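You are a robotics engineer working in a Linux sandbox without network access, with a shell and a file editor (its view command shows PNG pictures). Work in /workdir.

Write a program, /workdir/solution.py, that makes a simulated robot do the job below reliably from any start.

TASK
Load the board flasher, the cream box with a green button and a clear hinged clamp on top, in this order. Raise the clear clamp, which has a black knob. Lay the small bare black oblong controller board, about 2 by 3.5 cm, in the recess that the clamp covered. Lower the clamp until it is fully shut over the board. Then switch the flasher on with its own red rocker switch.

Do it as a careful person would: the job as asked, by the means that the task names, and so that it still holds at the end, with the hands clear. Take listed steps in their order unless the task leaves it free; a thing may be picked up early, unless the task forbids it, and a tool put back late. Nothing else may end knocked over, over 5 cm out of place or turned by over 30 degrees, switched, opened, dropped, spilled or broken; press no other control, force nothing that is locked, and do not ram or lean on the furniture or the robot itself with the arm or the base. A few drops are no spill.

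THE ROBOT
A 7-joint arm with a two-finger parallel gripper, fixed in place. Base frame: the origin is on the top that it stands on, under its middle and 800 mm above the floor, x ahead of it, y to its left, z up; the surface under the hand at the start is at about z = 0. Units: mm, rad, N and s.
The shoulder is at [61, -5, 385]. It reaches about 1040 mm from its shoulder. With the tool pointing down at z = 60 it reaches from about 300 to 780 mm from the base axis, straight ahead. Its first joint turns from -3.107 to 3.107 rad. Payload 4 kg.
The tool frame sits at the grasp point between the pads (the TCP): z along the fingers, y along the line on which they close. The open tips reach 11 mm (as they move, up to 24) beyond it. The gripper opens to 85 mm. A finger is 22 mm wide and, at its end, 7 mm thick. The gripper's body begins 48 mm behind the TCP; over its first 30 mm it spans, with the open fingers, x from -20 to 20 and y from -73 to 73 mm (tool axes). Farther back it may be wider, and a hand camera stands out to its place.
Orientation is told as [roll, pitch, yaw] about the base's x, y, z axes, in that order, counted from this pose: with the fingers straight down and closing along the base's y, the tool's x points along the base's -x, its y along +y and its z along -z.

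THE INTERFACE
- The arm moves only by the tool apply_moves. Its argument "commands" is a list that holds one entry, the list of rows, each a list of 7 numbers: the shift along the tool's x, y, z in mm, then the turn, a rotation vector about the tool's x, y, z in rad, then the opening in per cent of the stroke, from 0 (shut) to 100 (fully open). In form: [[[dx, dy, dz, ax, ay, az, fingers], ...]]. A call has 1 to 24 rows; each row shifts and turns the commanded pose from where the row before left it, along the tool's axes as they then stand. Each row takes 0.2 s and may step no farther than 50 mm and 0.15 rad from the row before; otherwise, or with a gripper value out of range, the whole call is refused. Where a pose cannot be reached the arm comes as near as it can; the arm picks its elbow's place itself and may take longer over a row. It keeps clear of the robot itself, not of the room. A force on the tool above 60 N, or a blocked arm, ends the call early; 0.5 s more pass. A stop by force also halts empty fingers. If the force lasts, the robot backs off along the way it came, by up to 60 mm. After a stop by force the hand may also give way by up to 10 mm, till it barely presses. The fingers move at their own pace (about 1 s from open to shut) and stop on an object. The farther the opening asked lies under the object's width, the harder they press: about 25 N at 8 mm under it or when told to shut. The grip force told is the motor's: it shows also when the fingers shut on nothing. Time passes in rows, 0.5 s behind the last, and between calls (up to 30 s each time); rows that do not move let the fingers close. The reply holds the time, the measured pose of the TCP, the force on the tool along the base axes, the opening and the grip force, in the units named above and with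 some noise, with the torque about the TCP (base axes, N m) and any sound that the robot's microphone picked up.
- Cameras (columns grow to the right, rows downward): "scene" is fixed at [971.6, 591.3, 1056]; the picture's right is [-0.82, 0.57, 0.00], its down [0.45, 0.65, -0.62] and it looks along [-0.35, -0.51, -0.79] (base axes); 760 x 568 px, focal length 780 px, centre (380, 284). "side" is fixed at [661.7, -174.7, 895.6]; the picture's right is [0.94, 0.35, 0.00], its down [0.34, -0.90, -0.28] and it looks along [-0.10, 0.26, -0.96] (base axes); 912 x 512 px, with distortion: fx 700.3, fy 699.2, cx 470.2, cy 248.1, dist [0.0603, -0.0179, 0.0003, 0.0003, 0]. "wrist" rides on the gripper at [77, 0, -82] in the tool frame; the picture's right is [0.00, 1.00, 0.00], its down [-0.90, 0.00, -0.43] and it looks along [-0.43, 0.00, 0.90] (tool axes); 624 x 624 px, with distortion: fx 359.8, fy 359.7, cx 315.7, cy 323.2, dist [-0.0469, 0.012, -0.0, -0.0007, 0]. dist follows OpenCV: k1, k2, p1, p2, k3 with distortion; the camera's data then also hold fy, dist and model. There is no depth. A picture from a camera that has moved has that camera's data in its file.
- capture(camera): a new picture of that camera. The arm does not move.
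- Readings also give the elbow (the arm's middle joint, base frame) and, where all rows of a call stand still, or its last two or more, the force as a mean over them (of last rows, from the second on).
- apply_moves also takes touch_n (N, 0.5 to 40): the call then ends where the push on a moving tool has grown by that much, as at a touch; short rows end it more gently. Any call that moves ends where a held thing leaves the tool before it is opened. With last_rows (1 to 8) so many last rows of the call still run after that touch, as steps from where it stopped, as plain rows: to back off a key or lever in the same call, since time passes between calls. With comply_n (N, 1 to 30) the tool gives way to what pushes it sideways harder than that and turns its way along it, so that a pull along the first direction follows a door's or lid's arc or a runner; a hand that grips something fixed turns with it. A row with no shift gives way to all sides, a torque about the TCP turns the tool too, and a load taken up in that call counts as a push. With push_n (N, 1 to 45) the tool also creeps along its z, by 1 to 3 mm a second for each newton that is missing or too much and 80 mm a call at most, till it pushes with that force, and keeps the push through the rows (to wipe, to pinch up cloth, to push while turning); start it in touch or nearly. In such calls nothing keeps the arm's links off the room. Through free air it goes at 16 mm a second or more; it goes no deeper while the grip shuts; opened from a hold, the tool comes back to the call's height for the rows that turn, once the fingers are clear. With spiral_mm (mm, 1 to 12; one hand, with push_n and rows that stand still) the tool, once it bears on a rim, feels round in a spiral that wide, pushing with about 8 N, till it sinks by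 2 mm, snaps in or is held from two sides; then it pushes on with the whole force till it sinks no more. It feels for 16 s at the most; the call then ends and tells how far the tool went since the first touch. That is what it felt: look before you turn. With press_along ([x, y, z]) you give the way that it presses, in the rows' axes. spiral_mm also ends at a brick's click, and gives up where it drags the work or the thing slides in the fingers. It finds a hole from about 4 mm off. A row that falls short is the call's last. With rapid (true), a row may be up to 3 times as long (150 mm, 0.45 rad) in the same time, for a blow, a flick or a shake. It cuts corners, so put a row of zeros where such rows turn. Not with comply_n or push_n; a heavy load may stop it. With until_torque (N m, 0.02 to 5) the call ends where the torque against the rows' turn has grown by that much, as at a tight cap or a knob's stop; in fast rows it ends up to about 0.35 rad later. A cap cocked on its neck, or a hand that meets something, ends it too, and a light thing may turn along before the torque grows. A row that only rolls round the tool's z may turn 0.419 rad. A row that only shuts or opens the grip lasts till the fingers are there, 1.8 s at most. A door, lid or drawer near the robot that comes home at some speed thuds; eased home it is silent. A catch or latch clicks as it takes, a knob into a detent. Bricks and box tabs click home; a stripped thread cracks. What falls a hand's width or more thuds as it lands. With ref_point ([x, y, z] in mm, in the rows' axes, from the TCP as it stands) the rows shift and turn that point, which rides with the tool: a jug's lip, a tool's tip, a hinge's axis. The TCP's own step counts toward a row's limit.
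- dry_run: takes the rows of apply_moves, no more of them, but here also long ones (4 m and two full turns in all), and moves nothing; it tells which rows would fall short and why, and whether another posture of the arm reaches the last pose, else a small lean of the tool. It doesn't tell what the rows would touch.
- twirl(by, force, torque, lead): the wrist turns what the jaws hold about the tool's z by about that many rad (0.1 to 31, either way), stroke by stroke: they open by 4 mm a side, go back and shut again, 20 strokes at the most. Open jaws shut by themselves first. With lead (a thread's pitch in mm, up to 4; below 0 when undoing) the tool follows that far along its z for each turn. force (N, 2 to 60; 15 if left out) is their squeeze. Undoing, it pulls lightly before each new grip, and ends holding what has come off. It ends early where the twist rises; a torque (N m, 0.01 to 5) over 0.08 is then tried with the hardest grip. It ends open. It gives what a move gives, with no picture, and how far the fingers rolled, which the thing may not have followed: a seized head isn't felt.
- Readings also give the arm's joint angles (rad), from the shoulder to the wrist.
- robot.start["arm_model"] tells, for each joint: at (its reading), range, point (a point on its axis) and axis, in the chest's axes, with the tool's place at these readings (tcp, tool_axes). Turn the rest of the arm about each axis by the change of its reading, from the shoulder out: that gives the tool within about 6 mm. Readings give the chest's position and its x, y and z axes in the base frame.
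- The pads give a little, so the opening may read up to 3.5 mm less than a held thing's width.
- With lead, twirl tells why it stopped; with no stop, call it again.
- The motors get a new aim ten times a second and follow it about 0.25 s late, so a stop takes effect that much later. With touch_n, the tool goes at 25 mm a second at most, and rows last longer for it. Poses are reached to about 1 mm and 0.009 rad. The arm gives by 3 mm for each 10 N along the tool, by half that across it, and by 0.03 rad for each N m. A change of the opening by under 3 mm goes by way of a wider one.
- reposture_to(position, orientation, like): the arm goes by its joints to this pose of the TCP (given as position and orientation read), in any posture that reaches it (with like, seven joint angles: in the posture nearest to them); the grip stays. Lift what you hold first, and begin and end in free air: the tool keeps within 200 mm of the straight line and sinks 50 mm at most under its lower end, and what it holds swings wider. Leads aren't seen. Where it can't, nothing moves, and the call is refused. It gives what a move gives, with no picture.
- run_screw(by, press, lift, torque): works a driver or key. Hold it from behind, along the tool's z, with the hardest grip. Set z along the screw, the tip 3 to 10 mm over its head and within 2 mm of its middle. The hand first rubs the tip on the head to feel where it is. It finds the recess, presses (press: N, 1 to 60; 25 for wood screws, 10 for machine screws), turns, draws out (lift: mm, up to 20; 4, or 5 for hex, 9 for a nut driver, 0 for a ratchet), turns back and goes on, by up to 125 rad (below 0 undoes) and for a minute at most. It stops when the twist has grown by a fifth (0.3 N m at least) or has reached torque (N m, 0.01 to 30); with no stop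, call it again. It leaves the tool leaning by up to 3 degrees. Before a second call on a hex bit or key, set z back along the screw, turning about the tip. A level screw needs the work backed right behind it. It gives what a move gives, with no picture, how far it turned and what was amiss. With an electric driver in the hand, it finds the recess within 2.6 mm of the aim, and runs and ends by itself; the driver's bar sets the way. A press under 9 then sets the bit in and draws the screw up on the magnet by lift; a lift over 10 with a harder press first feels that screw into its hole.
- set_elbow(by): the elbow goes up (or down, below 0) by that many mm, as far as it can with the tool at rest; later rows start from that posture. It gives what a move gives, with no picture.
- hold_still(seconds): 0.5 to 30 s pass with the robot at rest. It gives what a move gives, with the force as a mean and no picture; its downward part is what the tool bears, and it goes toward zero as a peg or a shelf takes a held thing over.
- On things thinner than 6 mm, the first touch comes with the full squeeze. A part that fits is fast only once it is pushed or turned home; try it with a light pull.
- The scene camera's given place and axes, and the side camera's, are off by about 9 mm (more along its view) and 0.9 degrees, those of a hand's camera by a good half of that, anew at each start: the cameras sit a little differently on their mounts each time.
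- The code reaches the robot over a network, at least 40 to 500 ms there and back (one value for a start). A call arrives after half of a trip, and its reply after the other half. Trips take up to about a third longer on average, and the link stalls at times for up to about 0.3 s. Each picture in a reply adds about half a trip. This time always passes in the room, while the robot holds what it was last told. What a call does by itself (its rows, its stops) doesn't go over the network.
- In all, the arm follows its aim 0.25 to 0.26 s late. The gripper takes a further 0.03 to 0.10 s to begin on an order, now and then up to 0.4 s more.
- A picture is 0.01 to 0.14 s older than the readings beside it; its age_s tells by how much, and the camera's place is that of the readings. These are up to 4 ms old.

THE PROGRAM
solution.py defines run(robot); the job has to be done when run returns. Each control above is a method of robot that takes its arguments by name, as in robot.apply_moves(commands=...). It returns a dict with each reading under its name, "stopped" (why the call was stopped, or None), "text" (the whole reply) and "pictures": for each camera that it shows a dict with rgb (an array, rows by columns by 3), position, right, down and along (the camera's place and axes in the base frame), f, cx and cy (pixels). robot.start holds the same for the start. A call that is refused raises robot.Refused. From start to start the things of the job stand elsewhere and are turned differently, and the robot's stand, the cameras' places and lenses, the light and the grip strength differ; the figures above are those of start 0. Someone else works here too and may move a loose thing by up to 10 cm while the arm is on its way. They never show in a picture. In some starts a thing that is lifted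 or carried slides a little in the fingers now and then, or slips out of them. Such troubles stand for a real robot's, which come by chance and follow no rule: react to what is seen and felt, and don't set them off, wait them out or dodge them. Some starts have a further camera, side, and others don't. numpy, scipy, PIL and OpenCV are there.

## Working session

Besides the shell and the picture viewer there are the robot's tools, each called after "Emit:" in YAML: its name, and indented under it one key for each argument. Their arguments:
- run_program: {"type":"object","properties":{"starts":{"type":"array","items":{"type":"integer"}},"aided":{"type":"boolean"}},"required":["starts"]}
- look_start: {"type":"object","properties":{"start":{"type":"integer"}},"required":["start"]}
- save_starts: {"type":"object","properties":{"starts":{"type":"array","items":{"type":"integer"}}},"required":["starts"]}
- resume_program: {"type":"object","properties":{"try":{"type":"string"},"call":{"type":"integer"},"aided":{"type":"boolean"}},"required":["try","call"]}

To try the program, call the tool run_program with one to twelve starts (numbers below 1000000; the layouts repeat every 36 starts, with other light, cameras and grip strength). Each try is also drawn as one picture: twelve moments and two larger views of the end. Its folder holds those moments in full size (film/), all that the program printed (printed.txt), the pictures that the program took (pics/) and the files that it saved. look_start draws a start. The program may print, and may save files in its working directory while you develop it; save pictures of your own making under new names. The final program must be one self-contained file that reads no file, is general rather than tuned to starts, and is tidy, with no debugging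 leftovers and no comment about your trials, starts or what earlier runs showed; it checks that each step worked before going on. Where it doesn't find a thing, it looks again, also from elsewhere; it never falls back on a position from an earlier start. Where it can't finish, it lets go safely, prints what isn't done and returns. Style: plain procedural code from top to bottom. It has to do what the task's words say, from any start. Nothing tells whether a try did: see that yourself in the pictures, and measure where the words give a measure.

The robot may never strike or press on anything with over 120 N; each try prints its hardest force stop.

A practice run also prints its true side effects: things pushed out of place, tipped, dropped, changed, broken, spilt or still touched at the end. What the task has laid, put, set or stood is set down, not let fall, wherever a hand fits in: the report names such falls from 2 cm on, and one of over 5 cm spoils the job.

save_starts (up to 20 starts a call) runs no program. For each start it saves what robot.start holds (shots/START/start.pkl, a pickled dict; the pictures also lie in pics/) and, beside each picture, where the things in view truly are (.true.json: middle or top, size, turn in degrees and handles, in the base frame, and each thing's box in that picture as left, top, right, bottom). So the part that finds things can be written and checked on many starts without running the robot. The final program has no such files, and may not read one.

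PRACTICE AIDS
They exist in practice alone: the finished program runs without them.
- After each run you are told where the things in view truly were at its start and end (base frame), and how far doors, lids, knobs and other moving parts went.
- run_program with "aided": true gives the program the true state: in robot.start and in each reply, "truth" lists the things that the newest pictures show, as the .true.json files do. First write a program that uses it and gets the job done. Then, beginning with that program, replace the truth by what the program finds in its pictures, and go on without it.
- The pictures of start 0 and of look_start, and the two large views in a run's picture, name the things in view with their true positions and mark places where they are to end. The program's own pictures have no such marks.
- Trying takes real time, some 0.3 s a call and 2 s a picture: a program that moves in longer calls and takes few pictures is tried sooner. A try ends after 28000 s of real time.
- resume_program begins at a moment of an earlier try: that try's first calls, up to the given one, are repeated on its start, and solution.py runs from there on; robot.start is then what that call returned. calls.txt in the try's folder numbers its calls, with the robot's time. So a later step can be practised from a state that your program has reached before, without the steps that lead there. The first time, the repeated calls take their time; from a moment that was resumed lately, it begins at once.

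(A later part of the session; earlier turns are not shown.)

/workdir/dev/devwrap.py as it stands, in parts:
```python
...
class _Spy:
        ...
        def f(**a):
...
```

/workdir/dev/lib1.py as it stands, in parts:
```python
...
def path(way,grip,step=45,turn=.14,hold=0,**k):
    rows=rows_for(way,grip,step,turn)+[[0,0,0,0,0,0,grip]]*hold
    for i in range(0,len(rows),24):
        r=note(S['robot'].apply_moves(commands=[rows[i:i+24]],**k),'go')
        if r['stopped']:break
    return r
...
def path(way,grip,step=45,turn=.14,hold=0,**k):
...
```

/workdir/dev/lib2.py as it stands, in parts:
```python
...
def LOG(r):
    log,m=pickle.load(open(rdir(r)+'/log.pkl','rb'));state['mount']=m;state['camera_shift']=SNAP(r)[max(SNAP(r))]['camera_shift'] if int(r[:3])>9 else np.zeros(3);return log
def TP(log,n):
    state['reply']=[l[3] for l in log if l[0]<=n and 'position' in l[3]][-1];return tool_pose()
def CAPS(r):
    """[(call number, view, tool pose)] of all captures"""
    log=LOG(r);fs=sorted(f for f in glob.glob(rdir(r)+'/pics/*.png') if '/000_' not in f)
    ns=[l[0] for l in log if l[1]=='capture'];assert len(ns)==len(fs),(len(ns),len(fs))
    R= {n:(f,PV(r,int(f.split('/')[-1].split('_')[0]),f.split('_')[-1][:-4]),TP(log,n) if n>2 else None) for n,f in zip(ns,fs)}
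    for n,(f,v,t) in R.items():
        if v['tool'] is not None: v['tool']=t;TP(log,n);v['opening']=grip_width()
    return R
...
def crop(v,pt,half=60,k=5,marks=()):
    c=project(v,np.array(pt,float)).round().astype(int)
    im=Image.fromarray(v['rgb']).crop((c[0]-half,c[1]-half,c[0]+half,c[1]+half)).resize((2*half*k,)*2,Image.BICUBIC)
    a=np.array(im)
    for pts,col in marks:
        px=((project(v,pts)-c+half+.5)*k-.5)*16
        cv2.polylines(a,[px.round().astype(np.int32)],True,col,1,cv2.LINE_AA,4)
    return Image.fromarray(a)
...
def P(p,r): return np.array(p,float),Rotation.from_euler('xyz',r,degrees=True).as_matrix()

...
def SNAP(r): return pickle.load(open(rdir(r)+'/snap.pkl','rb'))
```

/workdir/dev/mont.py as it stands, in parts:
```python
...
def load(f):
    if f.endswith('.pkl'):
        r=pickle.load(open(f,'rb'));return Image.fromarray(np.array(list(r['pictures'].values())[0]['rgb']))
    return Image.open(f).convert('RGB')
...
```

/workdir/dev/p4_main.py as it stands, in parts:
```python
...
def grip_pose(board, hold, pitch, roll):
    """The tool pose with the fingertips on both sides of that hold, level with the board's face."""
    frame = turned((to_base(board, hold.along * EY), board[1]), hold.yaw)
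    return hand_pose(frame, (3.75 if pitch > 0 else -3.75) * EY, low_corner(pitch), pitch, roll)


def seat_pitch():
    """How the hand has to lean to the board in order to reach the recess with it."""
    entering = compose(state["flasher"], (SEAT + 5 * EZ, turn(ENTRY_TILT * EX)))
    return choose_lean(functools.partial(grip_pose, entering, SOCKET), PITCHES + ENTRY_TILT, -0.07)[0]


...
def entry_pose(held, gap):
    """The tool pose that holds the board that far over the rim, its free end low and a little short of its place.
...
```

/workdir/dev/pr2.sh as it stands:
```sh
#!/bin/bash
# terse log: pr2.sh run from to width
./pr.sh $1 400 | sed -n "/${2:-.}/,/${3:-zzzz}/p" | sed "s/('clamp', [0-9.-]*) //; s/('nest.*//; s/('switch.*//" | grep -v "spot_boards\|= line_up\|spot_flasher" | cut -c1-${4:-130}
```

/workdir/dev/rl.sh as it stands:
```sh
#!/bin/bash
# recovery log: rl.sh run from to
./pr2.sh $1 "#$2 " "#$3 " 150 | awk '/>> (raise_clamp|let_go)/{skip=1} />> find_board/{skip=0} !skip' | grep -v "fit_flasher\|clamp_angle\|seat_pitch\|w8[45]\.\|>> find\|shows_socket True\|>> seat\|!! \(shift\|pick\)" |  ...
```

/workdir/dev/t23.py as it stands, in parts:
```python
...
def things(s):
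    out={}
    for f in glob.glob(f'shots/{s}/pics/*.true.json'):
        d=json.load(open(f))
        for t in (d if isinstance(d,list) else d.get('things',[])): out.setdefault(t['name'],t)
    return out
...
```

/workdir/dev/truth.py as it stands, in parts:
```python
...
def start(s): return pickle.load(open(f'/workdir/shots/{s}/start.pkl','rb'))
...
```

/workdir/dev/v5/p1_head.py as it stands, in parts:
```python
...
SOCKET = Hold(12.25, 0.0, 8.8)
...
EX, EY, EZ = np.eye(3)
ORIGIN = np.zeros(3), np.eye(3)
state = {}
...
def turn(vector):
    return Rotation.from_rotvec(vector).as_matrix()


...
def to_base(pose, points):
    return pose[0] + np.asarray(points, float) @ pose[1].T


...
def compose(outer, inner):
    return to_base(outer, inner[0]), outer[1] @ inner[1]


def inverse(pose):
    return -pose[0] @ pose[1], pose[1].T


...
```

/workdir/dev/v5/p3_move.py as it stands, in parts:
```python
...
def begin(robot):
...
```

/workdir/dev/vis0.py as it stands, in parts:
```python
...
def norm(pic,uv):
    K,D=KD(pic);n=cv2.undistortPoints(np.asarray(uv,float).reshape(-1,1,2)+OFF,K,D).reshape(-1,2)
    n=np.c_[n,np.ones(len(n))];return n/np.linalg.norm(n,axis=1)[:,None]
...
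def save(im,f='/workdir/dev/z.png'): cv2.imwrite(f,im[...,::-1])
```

```bash
cd /workdir/dev && cat > t36.py <<'E'
import sys,re;sys.path.insert(0,'/workdir/dev')
from lib2 import *
def nums(l): return [float(x) for x in re.findall(r'-?\d+\.\d*',l)]
for d in sorted(sum((glob.glob(f'/workdir/runs/{a}_*') for a in sys.argv[1:]),[])):
    r=d.split('/')[-1];txt=open(d+'/log.txt').read().split('\n');log={l[0]:l for l in LOG(r)};L=list(log.values())
    for i,l in enumerate(txt):
        if 'lined up' not in l: continue
        h=nums([x for x in txt[:i] if 'board_in_hand' in x][-1]);held=P(h[:3],h[3:])
        n=int([x for x in txt[:i] if x.startswith('   #')][-1].split('#')[1].split()[0]);fl=SNAP(r)[n]['flasher']
        res=[x for x in txt[i:i+22] if 'board_on_flasher' in x or 'is_seated' in x]
        out=[]
        for k in (n+1,n+2,n+3):
            if k not in log or 'position' not in log[k][3]: break
            b=compose(inverse(fl),compose(TP(L,k),held));F=np.array(log[k][3].get('mean force',log[k][3]['contact_force']))@fl[1]
            lo=to_base(b,[[0,-16.5,-1.6],[0,16.5,-1.6]])[:,2]
            if k==n+1: out.append('tilt %4.1f %4.1f'%tuple(Rotation.from_matrix(b[1]).as_euler('xyz',degrees=True)[:2]))
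            out.append(f"({b[0][0]:4.1f},{b[0][1]:4.1f}) z{lo[0]:.1f}/{lo[1]:.1f} F{F[1]:4.1f},{F[2]:4.1f}")
        print(r[1:3]+r[9:].rjust(4),*out,'=>',*(' '.join(f'{v:.1f}' for v in nums(x)) if 'board_on' in x else x.split()[-1] for x in res))
E
python3 t36.py 019 025
```

```text
19  39 tilt  4.3 -1.1 ( 0.3, 1.2) z46.1/48.5 F-0.6, 0.6 (-0.1,-0.2) z45.2/47.8 F 1.8, 1.1 (-0.0,-1.2) z45.9/48.5 F 0.5, 0.3 => -0.2 -0.2 46.8 -0.3 1.0 0.8 True
19  41 tilt  4.3 -0.4 (-0.1, 0.6) z44.7/47.2 F-0.2,-0.2 (-0.3, 0.3) z44.7/47.3 F 2.7,-0.8 ( 0.1,-1.1) z44.6/47.2 F 0.2,-0.1 => -0.2 -0.3 46.9 -0.5 0.5 0.3 True
19  43 tilt  1.7 -0.0 (-0.2, 1.3) z45.5/46.5 F 0.2, 0.2 (-0.2,-0.2) z45.5/46.5 F-0.5, 0.0 ( 0.0,-0.5) z46.3/47.3 F 0.2,-0.2 => 0.0 -0.5 47.4 -0.6 0.6 -0.6 True
19  44 tilt  6.0 -0.3 (-0.6, 1.5) z46.0/49.4 F-0.4, 1.3 (-0.6,-1.1) z45.7/49.1 F-0.4, 0.4 (-0.3,-1.0) z45.7/49.1 F-0.0, 0.3 => -0.2 -0.7 47.5 -0.2 0.6 0.3 True
19  50 tilt  3.7  0.2 ( 0.4, 1.3) z46.1/48.2 F 0.2, 0.5 (-0.0, 0.1) z45.6/47.8 F 2.6, 0.0 (-0.1, 0.0) z45.6/47.8 F 0.3,-0.1 => -0.1 -0.8 47.9 -0.8 0.9 0.2 True
19  52 tilt  3.5 -0.2 (-0.2, 0.8) z46.1/48.1 F-0.3, 0.9 (-0.5,-0.6) z46.0/48.1 F-0.1,-0.6 (-0.4,-0.8) z45.5/47.6 F 0.1, 0.8 => -0.2 -0.5 46.9 0.1 0.7 0.0 True
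19  53 tilt  4.2 -0.6 ( 0.7, 0.9) z45.4/47.8 F 0.2,-0.4 ( 0.2,-0.1) z45.2/47.6 F 1.5,-1.5 ( 0.3,-1.5) z45.1/47.5 F 0.2, 0.0 => 0.1 -0.6 47.4 -1.6 1.0 -0.1 True
19  55 tilt  9.1 -1.1 ( 1.4, 1.8) z47.1/52.3 F 0.7, 2.3 ( 0.8,-1.0) z45.7/50.9 F 1.2, 0.1 ( 0.4,-2.0) z46.5/51.8 F 0.5, 0.0 => 0.2 -0.6 46.9 -0.4 0.6 0.1 True
19  62 tilt  4.2  0.3 (-0.1, 0.7) z45.4/47.8 F 0.8, 0.3 (-0.1,-0.1) z46.0/48.4 F 3.0, 1.1 ( 0.1,-0.6) z45.7/48.1 F 0.3, 0.2 => -0.2 -0.7 47.8 -0.6 0.9 -0.2 True
19  65 tilt  1.9 -0.4 ( 0.5, 1.1) z48.5/49.5 F-0.1, 2.9 (-0.2,-0.5) z45.8/47.2 F 3.4, 0.4 (-0.5,-1.0) z46.0/47.4 F 0.8, 0.1 => -0.4 -0.4 47.1 -0.5 1.2 0.4 True
19  68 tilt  4.6  0.0 (-0.0, 0.6) z46.8/49.5 F 0.5, 1.3 (-0.5,-0.6) z46.4/49.1 F-0.2,-0.2 (-0.6,-0.6) z46.5/49.2 F-0.1,-0.2 => -0.4 -0.4 47.4 0.1 1.0 -0.2 True
25 103 tilt  2.0 -0.1 ( 0.5, 0.7) z46.6/47.7 F-0.0, 0.1 ( 0.2,-0.1) z46.6/47.7 F 1.0, 0.1 ( 0.7,-1.2) z46.8/47.7 F-0.4, 0.8 => 0.5 0.1 46.5 0.3 0.8 -0.3 True
25 107 tilt -2.6 -4.2 ( 0.2, 1.6) z50.8/49.3 F-0.2, 1.8 (-0.7,-0.9) z49.3/47.8 F 0.0, 0.3 (-0.7,-1.0) z49.4/47.9 F 0.0, 0.4 => -0.3 -0.2 48.2 -5.5 0.9 0.4 False
25  72 tilt  4.3 -0.0 ( 0.4, 2.0) z46.2/48.7 F-0.8, 0.0 (-0.2,-0.4) z44.9/47.4 F-0.6, 0.2 (-0.2,-0.3) z44.9/47.4 F-0.1, 0.3 => -0.3 -0.0 46.8 -0.5 0.6 -0.4 True
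25  74 tilt  4.0 -0.4 (-0.1, 1.0) z46.4/48.7 F-0.3,-0.7 ( 0.2,-0.3) z46.4/48.7 F 0.3,-0.4 ( 0.2,-0.4) z46.3/48.6 F 0.1, 0.0 => 0.1 0.2 45.7 0.1 0.6 0.5 True
25  76 tilt  3.8 -0.1 (-0.2, 1.0) z46.5/48.7 F 0.1, 0.7 (-0.3, 0.1) z45.8/48.0 F 0.6, 1.3 (-0.5,-0.9) z45.7/47.9 F 0.3, 0.2 => -0.3 -0.2 46.7 0.1 0.6 -0.2 True
25  78 tilt  5.1  0.6 (-0.7, 2.0) z48.1/51.0 F-0.6, 1.8 ( 0.5,-0.5) z46.8/49.8 F-0.1, 0.6 ( 0.6,-0.5) z46.9/49.8 F 0.0, 0.2 => 0.5 -0.5 48.1 -0.6 0.3 0.9 True
25  81 tilt  4.4 -0.3 ( 0.3, 1.3) z47.0/49.5 F 0.2, 2.3 (-0.0,-0.1) z46.9/49.4 F 1.2, 2.9 ( 0.3,-0.0) z45.5/48.0 F 0.2, 0.9 => 0.1 1.1 47.4 1.6 0.6 0.6 False
25  81 tilt  3.9  0.7 (-0.1, 1.4) z47.2/49.5 F-0.8, 1.3 (-0.4,-1.2) z46.7/48.9 F 0.5, 1.9 (-0.3,-1.1) z45.5/47.7 F-0.0, 1.1 => -0.3 -0.2 46.4 -0.0 0.6 0.1 True
25  82 tilt -0.8 -0.8 ( 0.3, 1.2) z49.6/49.1 F 0.7, 0.9 ( 1.9,-0.6) z48.9/48.5 F 1.3, 3.4 ( 0.6,-1.6) z48.3/47.9 F 0.8, 3.3 => 1.1 0.2 48.8 -0.6 -8.8 -2.2 False
25  82 tilt -0.7 -0.3 ( 0.1, 1.2) z49.0/48.6 F-3.3, 0.5 (-0.0, 1.0) z48.1/47.9 F-1.2, 1.6 (-0.0, 1.0) z48.0/47.8 F-0.0, 0.3 => 0.1 1.2 47.5 1.8 0.9 0.2 False
25  82 tilt  0.2 -0.6 (-0.7, 1.3) z49.6/49.7 F-0.4,-0.4 (-0.8, 0.5) z49.2/49.4 F 1.1, 0.4 (-3.1,-1.1) z48.3/48.4 F 0.5, 0.5 => -0.4 1.1 48.8 3.9 1.8 0.8 False
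25  82 tilt  0.1 -0.0 (-0.1, 0.9) z49.3/49.3 F-0.6, 0.9 (-1.4,-1.2) z49.8/49.8 F 0.6, 0.3 (-1.4,-1.2) z49.8/49.8 F-0.1, 0.1 => -0.9 -0.4 50.2 -5.2 10.5 -0.3 False
25  82 tilt  1.3 -0.8 ( 0.2, 1.5) z49.2/49.9 F 0.6, 3.9 ( 0.3, 1.3) z49.1/49.9 F 0.4, 3.6 ( 0.2, 1.3) z49.2/49.9 F-0.0, 0.3 => 0.1 1.8 48.9 4.2 1.7 0.3 False
25  82 tilt  1.3  0.3 ( 0.4, 0.7) z48.7/49.5 F 0.8, 0.6 (-0.4,-1.0) z47.5/48.3 F 0.6, 0.3 (-0.9,-1.4) z47.6/48.4 F 0.1, 0.1 => -0.4 -0.2 47.0 -0.5 1.0 0.1 True
25  87 tilt  4.0  0.2 (-0.7, 0.7) z47.6/49.9 F 0.0, 3.0 ( 0.3,-1.7) z46.2/48.5 F-0.6, 0.8 (-0.7,-1.7) z46.2/48.5 F-0.1, 0.1 => 0.2 -1.8 47.6 -5.0 0.4 0.7 False
25  87 tilt  4.3  0.6 ( 0.3, 1.8) z46.5/48.9 F-0.2, 0.9 ( 0.3,-0.4) z45.6/48.0 F 2.5, 0.1 ( 0.3,-0.9) z45.2/47.6 F 0.4, 0.1 => 0.2 -0.7 47.3 -0.1 0.5 0.4 True
25  88 tilt  3.8 -0.1 (-0.0, 0.9) z46.3/48.5 F 1.0, 0.5 ( 0.4,-0.9) z46.3/48.5 F 1.5, 0.5 ( 0.2,-1.5) z46.2/48.4 F 0.4, 0.2 => 0.4 -0.8 48.3 -0.6 0.4 0.9 True
25  92 tilt  1.9 -0.8 (-0.1, 1.1) z48.0/49.1 F 0.3, 0.8 (-0.2,-0.1) z48.0/49.1 F 0.0, 0.4 (-0.7,-0.7) z47.8/48.9 F 0.0,-0.1 => -0.2 0.3 47.4 -0.6 1.1 -0.2 True
```

```bash
cd /workdir/dev && cat > t37.py <<'E'
import sys,re;sys.path.insert(0,'/workdir/dev')
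from lib2 import *
for r in sys.argv[1:]:
    L=LOG(r);S=SNAP(r);print('==',r)
    for i,(n,k,a,rep) in enumerate(L):
        if k=='apply_moves' and a.get('push_n') and a['commands'][0][0][6]==0:
            ev=''
            for (m,k2,a2,r2) in L[i+1:i+30]:
                if k2!='apply_moves': continue
                if r2['stopped'] and 'left' in r2['stopped']: ev=f"LEFT #{m} {r2['stopped'][8:17]} after {r2['t']-rep['t']:.1f}s at {np.round(r2['position'])} w{r2['grip_width']}";break
                if r2['grip_width']<4: ev=f'empty #{m}';break
                if a2['commands'][0][0][6]>0: ev=f"released #{m} after {r2['t']-rep['t']:.1f}s";break
            print(f"#{n} t{rep['t']} {np.round(rep['position'],1)} rp {np.round(rep['orientation'][:2],2)} w{rep['grip_width']} f{rep['gripper_force']} dt{rep['t']-L[i-1][3]['t']:.1f}",ev)
E
python3 t37.py 025_start88 025_start87 025_start82 025_start107 | cut -c1-170
```

```text
== 025_start88
#39 t96.7 [163.9 352.3  32.6] rp [-0.   -0.05] w9.3 f21.8 dt1.8 LEFT #42 in row 13 after 5.5s at [347. 599.  99.] w0.1
#66 t166.9 [316.1 599.5  23.7] rp [0.   0.02] w34.0 f37.6 dt1.8 LEFT #68 in row 16 after 5.3s at [331. 469.  33.] w0.0
#90 t224.1 [375.1 486.1  26.5] rp [-0.    0.45] w18.5 f37.9 dt1.8 released #95 after 9.2s
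#107 t270.8 [282.5 458.1  22.4] rp [-0.  1.] w18.0 f38.4 dt1.8 released #113 after 15.1s
#147 t377.3 [301.5 387.   26.2] rp [ 0.   -0.04] w8.7 f34.6 dt1.8 LEFT #150 in row 9: after 4.8s at [303. 586.  98.] w0.0
#170 t434.0 [301.8 446.7  26.2] rp [ 0.   -0.04] w9.0 f21.6 dt1.8 LEFT #173 in row 6: after 4.1s at [299. 542. 101.] w0.2
#194 t488.3 [260.1 591.4  36.1] rp [0.01 0.09] w2.9 f33.4 dt1.7 empty #195
#219 t547.8 [264.3 581.4  27.6] rp [0.01 0.09] w17.9 f38.6 dt1.8 released #225 after 14.3s
#238 t596.8 [284.1 459.7  22.2] rp [0.   1.01] w18.0 f39.1 dt1.8 LEFT #240 in row 12 after 4.5s at [284. 462.  70.] w0.0
#263 t664.1 [256.3 535.7  29.2] rp [0.   0.09] w0.0 f29.1 dt2.1 LEFT #264 in row 3: after 1.2s at [256. 533.  37.] w0.0
#284 t720.8 [258.5 545.2  28.7] rp [0.   0.09] w0.0 f29.0 dt1.9 LEFT #285 in row 3: after 1.2s at [259. 546.  38.] w0.0
#304 t768.7 [259.5 522.6  27.1] rp [0.   0.09] w0.3 f28.8 dt2.3 LEFT #305 in row 3: after 1.2s at [260. 523.  35.] w0.3
#325 t823.1 [257.1 515.5  27.5] rp [0.   0.09] w0.0 f29.3 dt1.7 LEFT #326 in row 3: after 1.2s at [257. 517.  36.] w0.0
#346 t878.8 [267.  531.5  29.3] rp [-0.01  0.08] w0.1 f21.8 dt1.8 LEFT #347 in row 3: after 1.1s at [265. 529.  34.] w0.1
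#368 t936.7 [260.  525.8  28.6] rp [0.01 0.09] w17.5 f39.1 dt1.8 LEFT #370 in row 12 after 4.4s at [284. 503.  90.] w0.0
#390 t990.7 [258.5 492.2  29.1] rp [-0.    0.09] w0.1 f29.0 dt2.0 LEFT #391 in row 3: after 1.2s at [258. 492.  38.] w0.1
#412 t1044.8 [251.4 493.5  28.3] rp [-0.    0.09] w0.3 f31.0 dt1.6 empty #413
#432 t1094.6 [266.3 481.6  25.2] rp [0.   0.09] w18.1 f38.4 dt1.7 released #437 after 10.6s
#451 t1140.8 [326.6 444.8  22.4] rp [-0.  1.] w17.9 f38.7 dt1.8 LEFT #453 in row 24 after 6.8s at [330. 451.  78.] w0.0
#473 t1201.8 [411.2 471.9  26.4] rp [ 0.   -0.05] w8.7 f38.5 dt1.8 released #497 after 35.5s
== 025_start87
#41 t110.4 [517.2 -51.2  31.5] rp [ 0.   -0.11] w8.8 f11.1 dt6.0 LEFT #44 in row 22 after 6.8s at [654. -43.  82.] w0.0
#60 t159.6 [673.4 -45.4  27.9] rp [-0.35 -0.06] w9.2 f12.2 dt1.6 LEFT #61 in row 3: after 2.0s at [672. -45.  50.] w0.0
#79 t203.6 [663.  -36.7  30.1] rp [-0.  -0.1] w13.9 f22.9 dt1.4 released #85 after 10.0s
#105 t262.3 [517.2 -49.4  31.5] rp [ 0.   -0.11] w8.8 f19.0 dt2.2 LEFT #106 in row 3: after 2.1s at [516. -49.  56.] w0.0
#126 t317.9 [517.1 -49.2  32.1] rp [-0.   -0.11] w8.5 f12.2 dt6.1 LEFT #130 in row 21 after 12.2s at [819. -33. 100.] w0.1
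#148 t379.5 [811.8 -35.2  76.7] rp [-0.01 -0.17] w8.7 f25.7 dt1.4 LEFT #164 in row 3: after 20.3s at [826. -34.  79.] w0.0
#182 t454.0 [828.4 -34.   73.6] rp [ 0.   -0.18] w8.7 f26.0 dt1.6 
#239 t547.5 [827.9 -34.   73.6] rp [-0.   -0.17] w8.6 f26.0 dt1.6 released #263 after 28.6s
== 025_start82
#45 t117.2 [473.6   5.9  32. ] rp [-0.    0.19] w9.0 f27.2 dt1.9 released #58 after 22.9s
#82 t201.1 [809.9 -19.5  74.4] rp [-0.17  0.23] w0.1 f18.0 dt2.1 LEFT #83 in row 3: after 1.5s at [812. -17.  86.] w0.1
#102 t258.4 [817.3 -18.5  74. ] rp [-0.02  0.23] w8.6 f27.8 dt2.0 released #119 after 26.1s
#143 t345.3 [816.2 -16.6  73.8] rp [-0.02  0.21] w8.9 f27.9 dt1.7 released #169 after 41.2s
#193 t454.1 [814.8 -17.   74. ] rp [-0.02  0.19] w8.7 f11.8 dt6.4 released #205 after 18.7s
#227 t527.5 [814.5 -16.4  74.9] rp [-0.03  0.2 ] w0.0 f17.3 dt1.9 LEFT #228 in row 2: after 1.4s at [813. -19.  80.] w0.0
#246 t579.6 [815.1 -15.1  74.8] rp [0.01 0.3 ] w8.4 f27.9 dt1.9 released #264 after 27.8s
#287 t665.0 [813.9 -16.6  75.4] rp [-0.03  0.19] w8.9 f27.5 dt2.2 released #308 after 32.8s
== 025_start107
#40 t92.0 [468.9  63.8  32.9] rp [-0.    0.05] w8.9 f20.7 dt1.5 released #59 after 25.3s
#81 t172.0 [808.7  84.1  75.1] rp [-0.08  0.17] w0.0 f10.5 dt6.1 LEFT #82 in row 3: after 1.0s at [808.  83.  78.] w0.0
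#100 t219.8 [810.1  83.8  74.3] rp [-0.08  0.09] w0.0 f17.0 dt1.6 empty #101
#123 t273.3 [809.4  86.6  75. ] rp [-0.11  0.18] w0.1 f16.3 dt1.3 empty #124
#144 t324.6 [806.2  92.1  74.1] rp [ 0.16 -0.02] w0.0 f15.4 dt1.6 empty #145
#165 t375.1 [809.4  84.7  75. ] rp [-0.11  0.2 ] w0.0 f11.2 dt1.7 LEFT #166 in row 3: after 1.0s at [808.  84.  81.] w0.0
#187 t430.9 [806.8  92.6  74. ] rp [0.12 0.09] w0.2 f10.9 dt1.6 LEFT #188 in row 3: after 1.1s at [808.  93.  86.] w0.2
#208 t477.1 [816.5  73.1  71. ] rp [0.12 0.03] w0.0 f17.2 dt1.6 empty #209
#228 t521.3 [814.9  75.   70.8] rp [-0.12 -0.03] w0.1 f17.3 dt1.6 empty #229
#249 t570.0 [813.5  84.5  74.3] rp [-0.12  0.09] w0.0 f16.8 dt1.5 empty #250
#271 t622.0 [810.6  93.3  74.2] rp [0.12 0.09] w0.0 f16.8 dt1.6 empty #272
#292 t668.9 [813.5  85.6  74.3] rp [-0.12  0.09] w0.1 f16.2 dt1.7 empty #293
#314 t722.6 [810.7  92.2  74.3] rp [0.12 0.08] w0.0 f16.1 dt1.6 empty #315
#334 t767.1 [816.5  74.3  70.9] rp [0.12 0.03] w0.0 f16.5 dt1.6 empty #335
#354 t811.3 [815.1  75.8  71. ] rp [-0.12 -0.03] w0.0 f16.3 dt1.6 empty #355
#376 t860.6 [814.   85.9  74.1] rp [-0.12  0.09] w0.0 f16.1 dt1.6 empty #377
#397 t908.6 [811.6  93.   74.4] rp [0.12 0.09] w0.1 f16.5 dt1.4 empty #398
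#417 t954.3 [813.4  85.7  74.4] rp [-0.12  0.09] w0.3 f15.2 dt1.6 empty #418
#439 t1005.4 [814.   84.9  74.4] rp [-0.12  0.08] w0.1 f17.0 dt1.4 empty #440
#463 t1057.3 [816.3  72.8  71. ] rp [0.12 0.03] w0.1 f15.4 dt1.4 empty #464
#483 t1100.7 [813.1  84.7  74.5] rp [-0.12  0.09] w0.0 f14.6 dt1.7 empty #484
#506 t1152.8 [812.9  83.1  74.5] rp [-0.12  0.09] w0.0 f16.9 dt1.6 empty #507
#531 t1207.0 [818.5  68.2  72.6] rp [-0.12  0.33] w0.0 f16.9 dt1.7 empty #532
#553 t1260.6 [812.9  85.   74.3] rp [-0.12  0.09] w0.1 f17.5 dt1.4 empty #554
```

```bash
cd /workdir/dev && cat > t38.py <<'E'
import sys;sys.path.insert(0,'/workdir/dev')
from lib2 import *
r=sys.argv[1];C=CAPS(r);ims=[]
for n in map(int,sys.argv[2:]):
    m=max(k for k in C if k<=n);im=Image.fromarray(C[m][1]['rgb']).crop((162,170,462,470)).resize((450,450),Image.BICUBIC);ims.append(im);print(m,end=' ')
W=Image.new('RGB',(450*min(4,len(ims)),450*((len(ims)+3)//4)))
for i,m in enumerate(ims): W.paste(m,(450*(i%4),450*(i//4)))
W.save('m0.png')
E
python3 t38.py 025_start88 194 263 284 304 325 346 390 412; ./rl.sh 025_start88 241 306 | cut -c1-130 | head -50
```

```text
190 259 280 300 321 342 386 408  #241 [284.4, 462.1, 70.3] [-0.841, 0.408, 3.045] F[0.03, -0.11, -0.02] w6.0 
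 #242 [284.7, 462.4, 174.8] [-0.841, 0.408, 3.045] F[0.1, 0.1, 0.3] w6.0 
 #243 [285.2, 462.4, 280.8] [-0.841, 0.41, 3.046] F[0.4, -0.3, 0.2] w6.0 
 #244 [277.8, 447.5, 300.1] [0.002, 0.0, -2.012] F[-0.2, -0.3, 0.4] w6.0 
 #253 capture taken
 = fit_board ([254.91 528.59 4.71] rpy [-3.8 2.8 -7.6] 0.868)
 = shows_socket False
>> shift_board
 #255 capture taken
 #256 [255.1, 530.5, 88.1] [0.014, 0.057, 1.77] F[0.5, 0.0, 0.2] w22.7 
 #257 [254.2, 536.1, 63.8] [-0.002, 0.094, 1.436] F[-0.25, 0.25, -0.72] w22.7 
 #258 [255.3, 535.4, 64.2] [0.005, 0.089, 1.438] F[0.05, -0.1, -0.07] w22.7 
 #259 capture taken
 = fit_board ([255.3 528.33 5.28] rpy [ 0.4 8.6 -8.1] 0.811)
 = fit_board ([255.3 528.33 5.29] rpy [ 0.4 8.6 -8.1] 0.811)
 #260 [256.9, 534.5, 40.2] [0.005, 0.089, 1.429] F[-0.15, -0.19, 0.1] w22.7 
 #261 [255.9, 534.6, 29.7] [0.007, 0.089, 1.429] F[0.1, -0.4, 0.3] w22.7 TOUCH
 #262 [256.1, 534.7, 29.6] [0.007, 0.087, 1.429] F[-0.35, -1.19, 3.74] w22.7 
 #263 [256.3, 535.7, 29.2] [0.0, 0.089, 1.429] F[-0.15, -0.22, 3.52] w0.0 
 #264 [256.0, 533.3, 37.3] [0.0, 0.089, 1.429] F[0.0, -0.6, 1.8] w0.0 stopped in row 3: the held thing left the tool
!! seat_board stopped in row 3: the held thing left the tool
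 #276 capture taken
 = fit_board ([255.06 528.34 3.67] rpy [-0.5 9.6 -9.6] 0.846)
 = shows_socket False
>> shift_board
 #278 capture taken
 #279 [257.5, 545.1, 61.9] [0.002, 0.088, -1.739] F[-0.14, 0.04, -0.94] w22.6 
 #280 capture taken
 = fit_board ([255.16 527.67 4.42] rpy [-0.5 8.6 -9.6] 0.824)
 = fit_board ([255.16 527.67 4.43] rpy [-0.5 8.6 -9.6] 0.824)
 #281 [257.2, 543.9, 39.0] [0.002, 0.087, -1.74] F[-0.01, 0.05, 0.04] w22.6 
 #282 [258.4, 544.4, 29.8] [0.002, 0.087, -1.738] F[-0.4, 0.0, 0.8] w22.6 TOUCH
 #283 [258.5, 544.5, 29.6] [0.0, 0.087, -1.738] F[-0.54, -1.27, 4.08] w22.6 
 #284 [258.5, 545.2, 28.7] [0.0, 0.086, -1.738] F[0.04, 0.0, 2.82] w0.0 
 #285 [258.8, 545.5, 38.2] [0.0, 0.089, -1.738] F[0.7, 0.6, 0.0] w0.0 stopped in row 3: the held thing left the tool
!! seat_board stopped in row 3: the held thing left the tool
 #296 capture taken
 = fit_board ([260.06 526.67 0.79] rpy [ 6.4 0.2 -15.7] 0.843)
 = shows_socket False
>> shift_board
 #298 capture taken
 #299 [258.4, 522.3, 59.8] [0.002, 0.086, -1.845] F[0.05, 0.15, -0.66] w22.4 
 #300 capture taken
 = fit_board ([260.1 527.03 2.99] rpy [ 6.3 0.2 -15.6] 0.806)
 = fit_board ([260.11 527.06 3.04] rpy [ 6.4 0.2 -15.6] 0.806)
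 #301 [258.5, 521.6, 37.4] [0.002, 0.086, -1.845] F[0.18, 0.22, -0.03] w22.4 
 #302 [259.1, 522.3, 29.6] [0.002, 0.086, -1.845] F[0.5, -0.5, 1.2] w22.4 TOUCH
 #303 [259.2, 522.4, 29.5] [0.0, 0.084, -1.843] F[-0.13, -0.74, 3.21] w22.8 
 #304 [259.5, 522.6, 27.1] [0.0, 0.086, -1.843] F[-0.23, -1.22, 4.0] w0.3 
 #305 [259.5, 523.4, 35.3] [0.0, 0.085, -1.845] F[0.9, 0.7, 0.7] w0.3 stopped in row 3: the held thing left the tool
```

View /workdir/dev/m0.png

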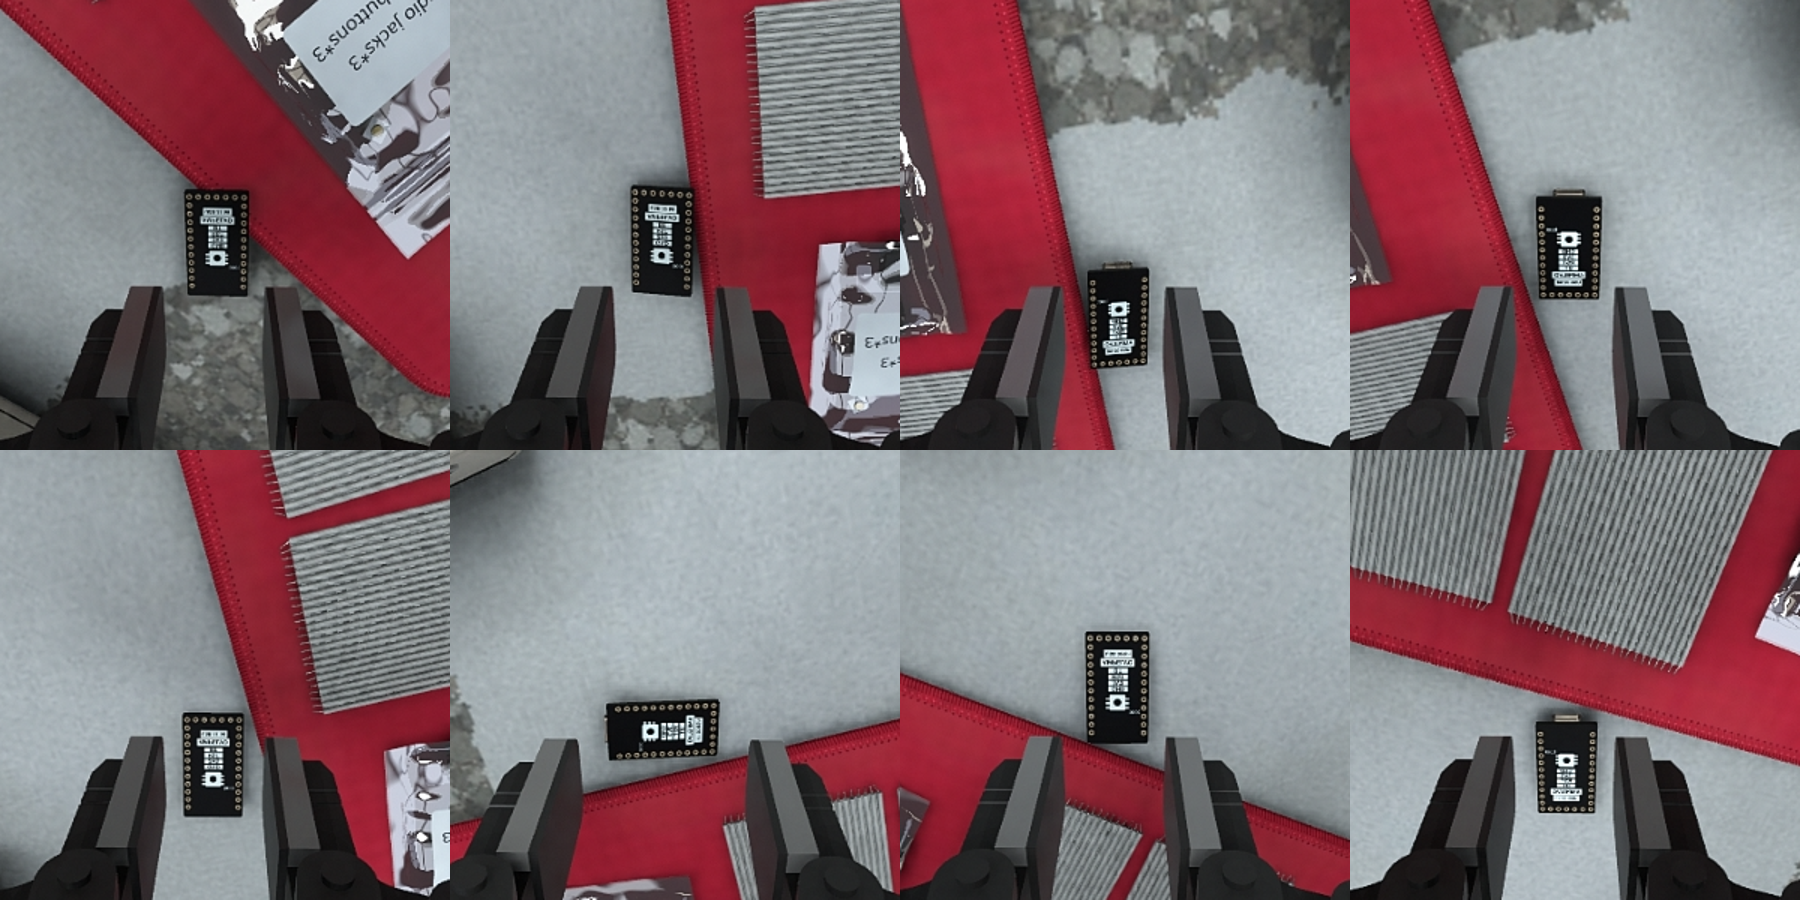

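```bash
cd /workdir/dev && cat > t39.py <<'E'
import sys;sys.path.insert(0,'/workdir/dev')
from lib2 import *
exec(open('/workdir/dev/p4_main.py').read())
from t23 import things
import os;os.chdir('/workdir')
class Rb: pass
for s in range(36):
    rb=Rb();rb.start=pickle.load(open(f'shots/{s}/start.pkl','rb'));begin(rb)
    T=things(s);f=T.get('flasher nest')
    if f is None: print(s,'no nest');continue
    c=np.array(f.get('top',f.get('centre')),float);state['flasher']=(c*[1,1,0],turn(np.radians(f['yaw'])*EZ))
    p=seat_pitch();held=inverse(grip_pose(ORIGIN,SOCKET,p,0));held=(held[0]-0.45*held[1][:,2],held[1])
    out=[]
    for gap in (25,1):
        pose,depth=entry_pose(held,gap);b=compose(inverse(state['flasher']),compose(pose,held))
        lo=to_base(b,[[-8.9,-16.5,-1.6],[8.9,-16.5,-1.6],[0,16.5,-1.6]])[:,2]-depth
        out.append(f"tilt {np.round(Rotation.from_matrix(b[1]).as_euler('xyz',degrees=True)[:2],1)}"+(f" depth {depth:.1f} ends {np.round(lo,1)}" if gap==1 else ''))
    print(s,f'r {np.linalg.norm(c[:2]-state["shoulder"][:2]):.0f} pitch {p:.2f}',*out)
E
python3 t39.py
```

```text
0 r 762 pitch -0.15 tilt [4. 0.] tilt [4. 0.] depth 3.7 ends [45.6 45.6 47.9]
1 r 814 pitch -0.39 tilt [13.2 -3.4] tilt [13.8 -3.4] depth 3.7 ends [45.6 46.7 54. ]
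2 r 747 pitch -0.07 tilt [4. 0.] tilt [4. 0.] depth 3.7 ends [45.6 45.6 47.9]
3 r 733 pitch 0.07 tilt [3.4 0. ] tilt [3.4 0. ] depth 3.7 ends [45.6 45.6 47.6]
4 r 650 pitch -0.07 tilt [4. 0.] tilt [4. 0.] depth 3.7 ends [45.6 45.6 47.9]
5 r 792 pitch -0.21 tilt [4.6 0. ] tilt [4.6 0. ] depth 3.7 ends [45.6 45.6 48.2]
6 r 782 pitch -0.19 tilt [5.2 0. ] tilt [5.2 0. ] depth 3.7 ends [45.6 45.6 48.6]
7 r 741 pitch 0.11 tilt [2.9 0. ] tilt [2.9 0. ] depth 3.7 ends [45.6 45.6 47.3]
8 r 787 pitch -0.29 tilt [6.3 0. ] tilt [6.3 0. ] depth 3.7 ends [45.6 45.6 49.2]
9 r 739 pitch -0.07 tilt [4. 0.] tilt [4. 0.] depth 3.7 ends [45.6 45.6 47.9]
10 r 765 pitch 0.21 tilt [-1.1 -1.1] tilt [-1.1 -1.1] depth 2.0 ends [48.  48.3 47.5]
11 r 726 pitch -0.07 tilt [4. 0.] tilt [4. 0.] depth 3.7 ends [45.6 45.6 47.9]
12 r 683 pitch -0.07 tilt [4. 0.] tilt [4. 0.] depth 3.7 ends [45.6 45.6 47.9]
13 r 684 pitch -0.07 tilt [4. 0.] tilt [4. 0.] depth 3.7 ends [45.6 45.6 47.9]
14 r 698 pitch -0.07 tilt [4. 0.] tilt [4. 0.] depth 3.7 ends [45.6 45.6 47.9]
15 r 755 pitch -0.09 tilt [4. 0.] tilt [4. 0.] depth 3.7 ends [45.6 45.6 47.9]
16 r 705 pitch -0.05 tilt [4. 0.] tilt [4. 0.] depth 3.7 ends [45.6 45.6 47.9]
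17 r 751 pitch 0.13 tilt [3.4 0. ] tilt [3.4 0. ] depth 3.7 ends [45.6 45.6 47.6]
18 r 722 pitch -0.03 tilt [2.3 0. ] tilt [2.9 0. ] depth 3.3 ends [46.  46.  47.7]
19 r 763 pitch -0.23 tilt [ 8.  -1.1] tilt [ 8.  -1.1] depth 3.7 ends [45.6 46.  50.4]
20 r 776 pitch 0.23 tilt [1.7 0. ] tilt [1.7 0. ] depth 3.0 ends [46.3 46.3 47.3]
21 r 661 pitch -0.07 tilt [4. 0.] tilt [4. 0.] depth 3.7 ends [45.6 45.6 47.9]
22 r 697 pitch -0.07 tilt [4. 0.] tilt [4. 0.] depth 3.7 ends [45.6 45.6 47.9]
23 r 737 pitch 0.09 tilt [2.3 0. ] tilt [2.9 0. ] depth 3.7 ends [45.6 45.6 47.3]
24 r 664 pitch -0.07 tilt [4. 0.] tilt [4. 0.] depth 3.7 ends [45.6 45.6 47.9]
25 r 837 pitch 0.39 tilt [  4.  -10.3] tilt [  4.  -10.3] depth 3.4 ends [45.9 49.  49.7]
26 r 742 pitch -0.07 tilt [4. 0.] tilt [4. 0.] depth 3.7 ends [45.6 45.6 47.9]
27 r 766 pitch -0.15 tilt [4. 0.] tilt [4. 0.] depth 3.7 ends [45.6 45.6 47.9]
28 r 720 pitch -0.01 tilt [4. 0.] tilt [4. 0.] depth 3.7 ends [45.6 45.6 47.9]
29 r 779 pitch 0.23 tilt [-0.  0.] tilt [-0.  0.] depth 2.0 ends [47.3 47.3 47.3]
30 r 827 pitch -0.43 tilt [7.4 1.1] tilt [8.  1.1] depth 3.7 ends [46.  45.6 50.4]
31 r 783 pitch 0.25 tilt [1.7 0. ] tilt [1.7 0. ] depth 3.0 ends [46.3 46.3 47.3]
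32 r 639 pitch -0.07 tilt [4. 0.] tilt [4. 0.] depth 3.7 ends [45.6 45.6 47.9]
33 r 717 pitch -0.07 tilt [4. 0.] tilt [4. 0.] depth 3.7 ends [45.6 45.6 47.9]
34 r 711 pitch -0.07 tilt [4. 0.] tilt [4. 0.] depth 3.7 ends [45.6 45.6 47.9]
35 r 761 pitch 0.11 tilt [-3.4 -4.6] tilt [-2.9 -4.6] depth 1.7 ends [49.2 50.7 48.3]
```

```bash
cd /workdir/dev && for w in 1.0 0.5 0.25; do sed -i "s/np.arange(-0.7, 0.34, 0.01), level_pitch - ENTRY_TILT[^)]*))/np.arange(-0.7, 0.34, 0.01), level_pitch - ENTRY_TILT, $w))/" p4_main.py; echo W $w; python3 t39.py | grep -v "tilt \[4. 0.\] depth"; done
```

```text
W 1.0
1 r 814 pitch -0.39 tilt [ 6.3 -5.7] tilt [ 6.9 -5.7] depth 3.7 ends [45.6 47.4 50.4]
3 r 733 pitch 0.07 tilt [3.4 0. ] tilt [3.4 0. ] depth 3.7 ends [45.6 45.6 47.6]
5 r 792 pitch -0.21 tilt [4.6 0. ] tilt [4.6 0. ] depth 3.7 ends [45.6 45.6 48.2]
6 r 782 pitch -0.19 tilt [5.2 0. ] tilt [5.2 0. ] depth 3.7 ends [45.6 45.6 48.6]
7 r 741 pitch 0.11 tilt [ 4.  -1.1] tilt [ 4.  -1.1] depth 3.7 ends [45.6 46.  48.1]
8 r 787 pitch -0.29 tilt [ 4.  -1.1] tilt [ 4.6 -1.1] depth 3.7 ends [45.6 46.  48.4]
10 r 765 pitch 0.21 tilt [ 1.7 -2.3] tilt [ 1.7 -2.3] depth 2.8 ends [46.5 47.2 47.8]
17 r 751 pitch 0.13 tilt [3.4 0. ] tilt [3.4 0. ] depth 3.7 ends [45.6 45.6 47.6]
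18 r 722 pitch -0.03 tilt [ 4.  -1.1] tilt [ 4.  -1.1] depth 3.7 ends [45.6 46.  48.1]
19 r 763 pitch -0.23 tilt [ 4.  -2.3] tilt [ 4.  -2.3] depth 3.6 ends [45.7 46.4 48.4]
20 r 776 pitch 0.23 tilt [ 2.9 -1.1] tilt [ 2.9 -1.1] depth 3.6 ends [45.7 46.1 47.5]
23 r 737 pitch 0.09 tilt [ 4.  -1.1] tilt [ 4.  -1.1] depth 3.7 ends [45.6 46.  48.1]
25 r 837 pitch 0.39 tilt [  4.  -10.3] tilt [  4.  -10.3] depth 3.4 ends [45.9 49.  49.7]
29 r 779 pitch 0.23 tilt [ 2.3 -2.3] tilt [ 2.9 -2.3] depth 3.5 ends [45.8 46.5 47.8]
30 r 827 pitch -0.43 tilt [5.7 2.3] tilt [5.7 2.3] depth 3.7 ends [46.3 45.6 49.2]
31 r 783 pitch 0.25 tilt [ 2.9 -1.1] tilt [ 2.9 -1.1] depth 3.6 ends [45.7 46.1 47.5]
35 r 761 pitch 0.11 tilt [ 4.  -5.7] tilt [ 4.  -5.7] depth 3.7 ends [45.6 47.4 48.8]
W 0.5
1 r 814 pitch -0.39 tilt [ 4.  -6.9] tilt [ 4.  -6.9] depth 3.2 ends [46.1 48.2 49.4]
3 r 733 pitch 0.07 tilt [ 4.  -1.1] tilt [ 4.  -1.1] depth 3.7 ends [45.6 46.  48.1]
5 r 792 pitch -0.21 tilt [ 4.  -1.1] tilt [ 4.  -1.1] depth 3.7 ends [45.6 46.  48.1]
6 r 782 pitch -0.19 tilt [4.  1.1] tilt [4.  1.1] depth 3.7 ends [46.  45.6 48.1]
7 r 741 pitch 0.11 tilt [ 4.  -1.1] tilt [ 4.  -1.1] depth 3.7 ends [45.6 46.  48.1]
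8 r 787 pitch -0.29 tilt [ 4.  -1.1] tilt [ 4.6 -1.1] depth 3.7 ends [45.6 46.  48.4]
10 r 765 pitch 0.21 tilt [ 4.  -3.4] tilt [ 4.  -3.4] depth 3.7 ends [45.6 46.7 48.4]
17 r 751 pitch 0.13 tilt [ 4.  -1.1] tilt [ 4.  -1.1] depth 3.7 ends [45.6 46.  48.1]
18 r 722 pitch -0.03 tilt [ 4.  -1.1] tilt [ 4.  -1.1] depth 3.7 ends [45.6 46.  48.1]
19 r 763 pitch -0.23 tilt [ 4.  -2.3] tilt [ 4.  -2.3] depth 3.6 ends [45.7 46.4 48.4]
20 r 776 pitch 0.23 tilt [ 4.  -2.3] tilt [ 4.  -2.3] depth 3.7 ends [45.6 46.3 48.3]
23 r 737 pitch 0.09 tilt [ 4.  -1.1] tilt [ 4.  -1.1] depth 3.7 ends [45.6 46.  48.1]
25 r 837 pitch 0.39 tilt [  4.  -10.3] tilt [  4.  -10.3] depth 3.4 ends [45.9 49.  49.7]
29 r 779 pitch 0.23 tilt [ 4.  -3.4] tilt [ 2.9 -2.3] depth 3.5 ends [45.8 46.5 47.8]
30 r 827 pitch -0.43 tilt [4.  3.4] tilt [4.  3.4] depth 3.5 ends [46.9 45.8 48.6]
31 r 783 pitch 0.25 tilt [ 4.  -2.3] tilt [ 4.  -2.3] depth 3.7 ends [45.6 46.3 48.3]
35 r 761 pitch 0.11 tilt [ 4.  -5.7] tilt [ 4.  -5.7] depth 3.7 ends [45.6 47.4 48.8]
W 0.25
1 r 814 pitch -0.39 tilt [ 4.  -6.9] tilt [ 4.  -6.9] depth 3.2 ends [46.1 48.2 49.4]
3 r 733 pitch 0.07 tilt [ 4.  -1.1] tilt [ 4.  -1.1] depth 3.7 ends [45.6 46.  48.1]
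5 r 792 pitch -0.21 tilt [ 4.  -1.1] tilt [ 4.  -1.1] depth 3.7 ends [45.6 46.  48.1]
6 r 782 pitch -0.19 tilt [4.  1.1] tilt [4.  1.1] depth 3.7 ends [46.  45.6 48.1]
7 r 741 pitch 0.11 tilt [ 4.  -1.1] tilt [ 4.  -1.1] depth 3.7 ends [45.6 46.  48.1]
8 r 787 pitch -0.29 tilt [ 4.  -1.1] tilt [ 4.  -2.3] depth 3.6 ends [45.7 46.4 48.4]
10 r 765 pitch 0.21 tilt [ 4.  -3.4] tilt [ 4.  -3.4] depth 3.7 ends [45.6 46.7 48.4]
17 r 751 pitch 0.13 tilt [ 4.  -1.1] tilt [ 4.  -1.1] depth 3.7 ends [45.6 46.  48.1]
18 r 722 pitch -0.03 tilt [ 4.  -1.1] tilt [ 4.  -1.1] depth 3.7 ends [45.6 46.  48.1]
19 r 763 pitch -0.23 tilt [ 4.  -2.3] tilt [ 4.  -2.3] depth 3.6 ends [45.7 46.4 48.4]
20 r 776 pitch 0.23 tilt [ 4.  -2.3] tilt [ 4.  -2.3] depth 3.7 ends [45.6 46.3 48.3]
23 r 737 pitch 0.09 tilt [ 4.  -1.1] tilt [ 4.  -1.1] depth 3.7 ends [45.6 46.  48.1]
25 r 837 pitch 0.39 tilt [  4.  -10.3] tilt [  4.  -10.3] depth 3.4 ends [45.9 49.  49.7]
29 r 779 pitch 0.23 tilt [ 4.  -3.4] tilt [ 4.  -3.4] depth 3.7 ends [45.6 46.7 48.4]
30 r 827 pitch -0.43 tilt [4.  3.4] tilt [4.  3.4] depth 3.5 ends [46.9 45.8 48.6]
31 r 783 pitch 0.25 tilt [ 4.  -2.3] tilt [ 4.  -2.3] depth 3.7 ends [45.6 46.3 48.3]
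35 r 761 pitch 0.11 tilt [ 4.  -5.7] tilt [ 4.  -5.7] depth 3.7 ends [45.6 47.4 48.8]
```

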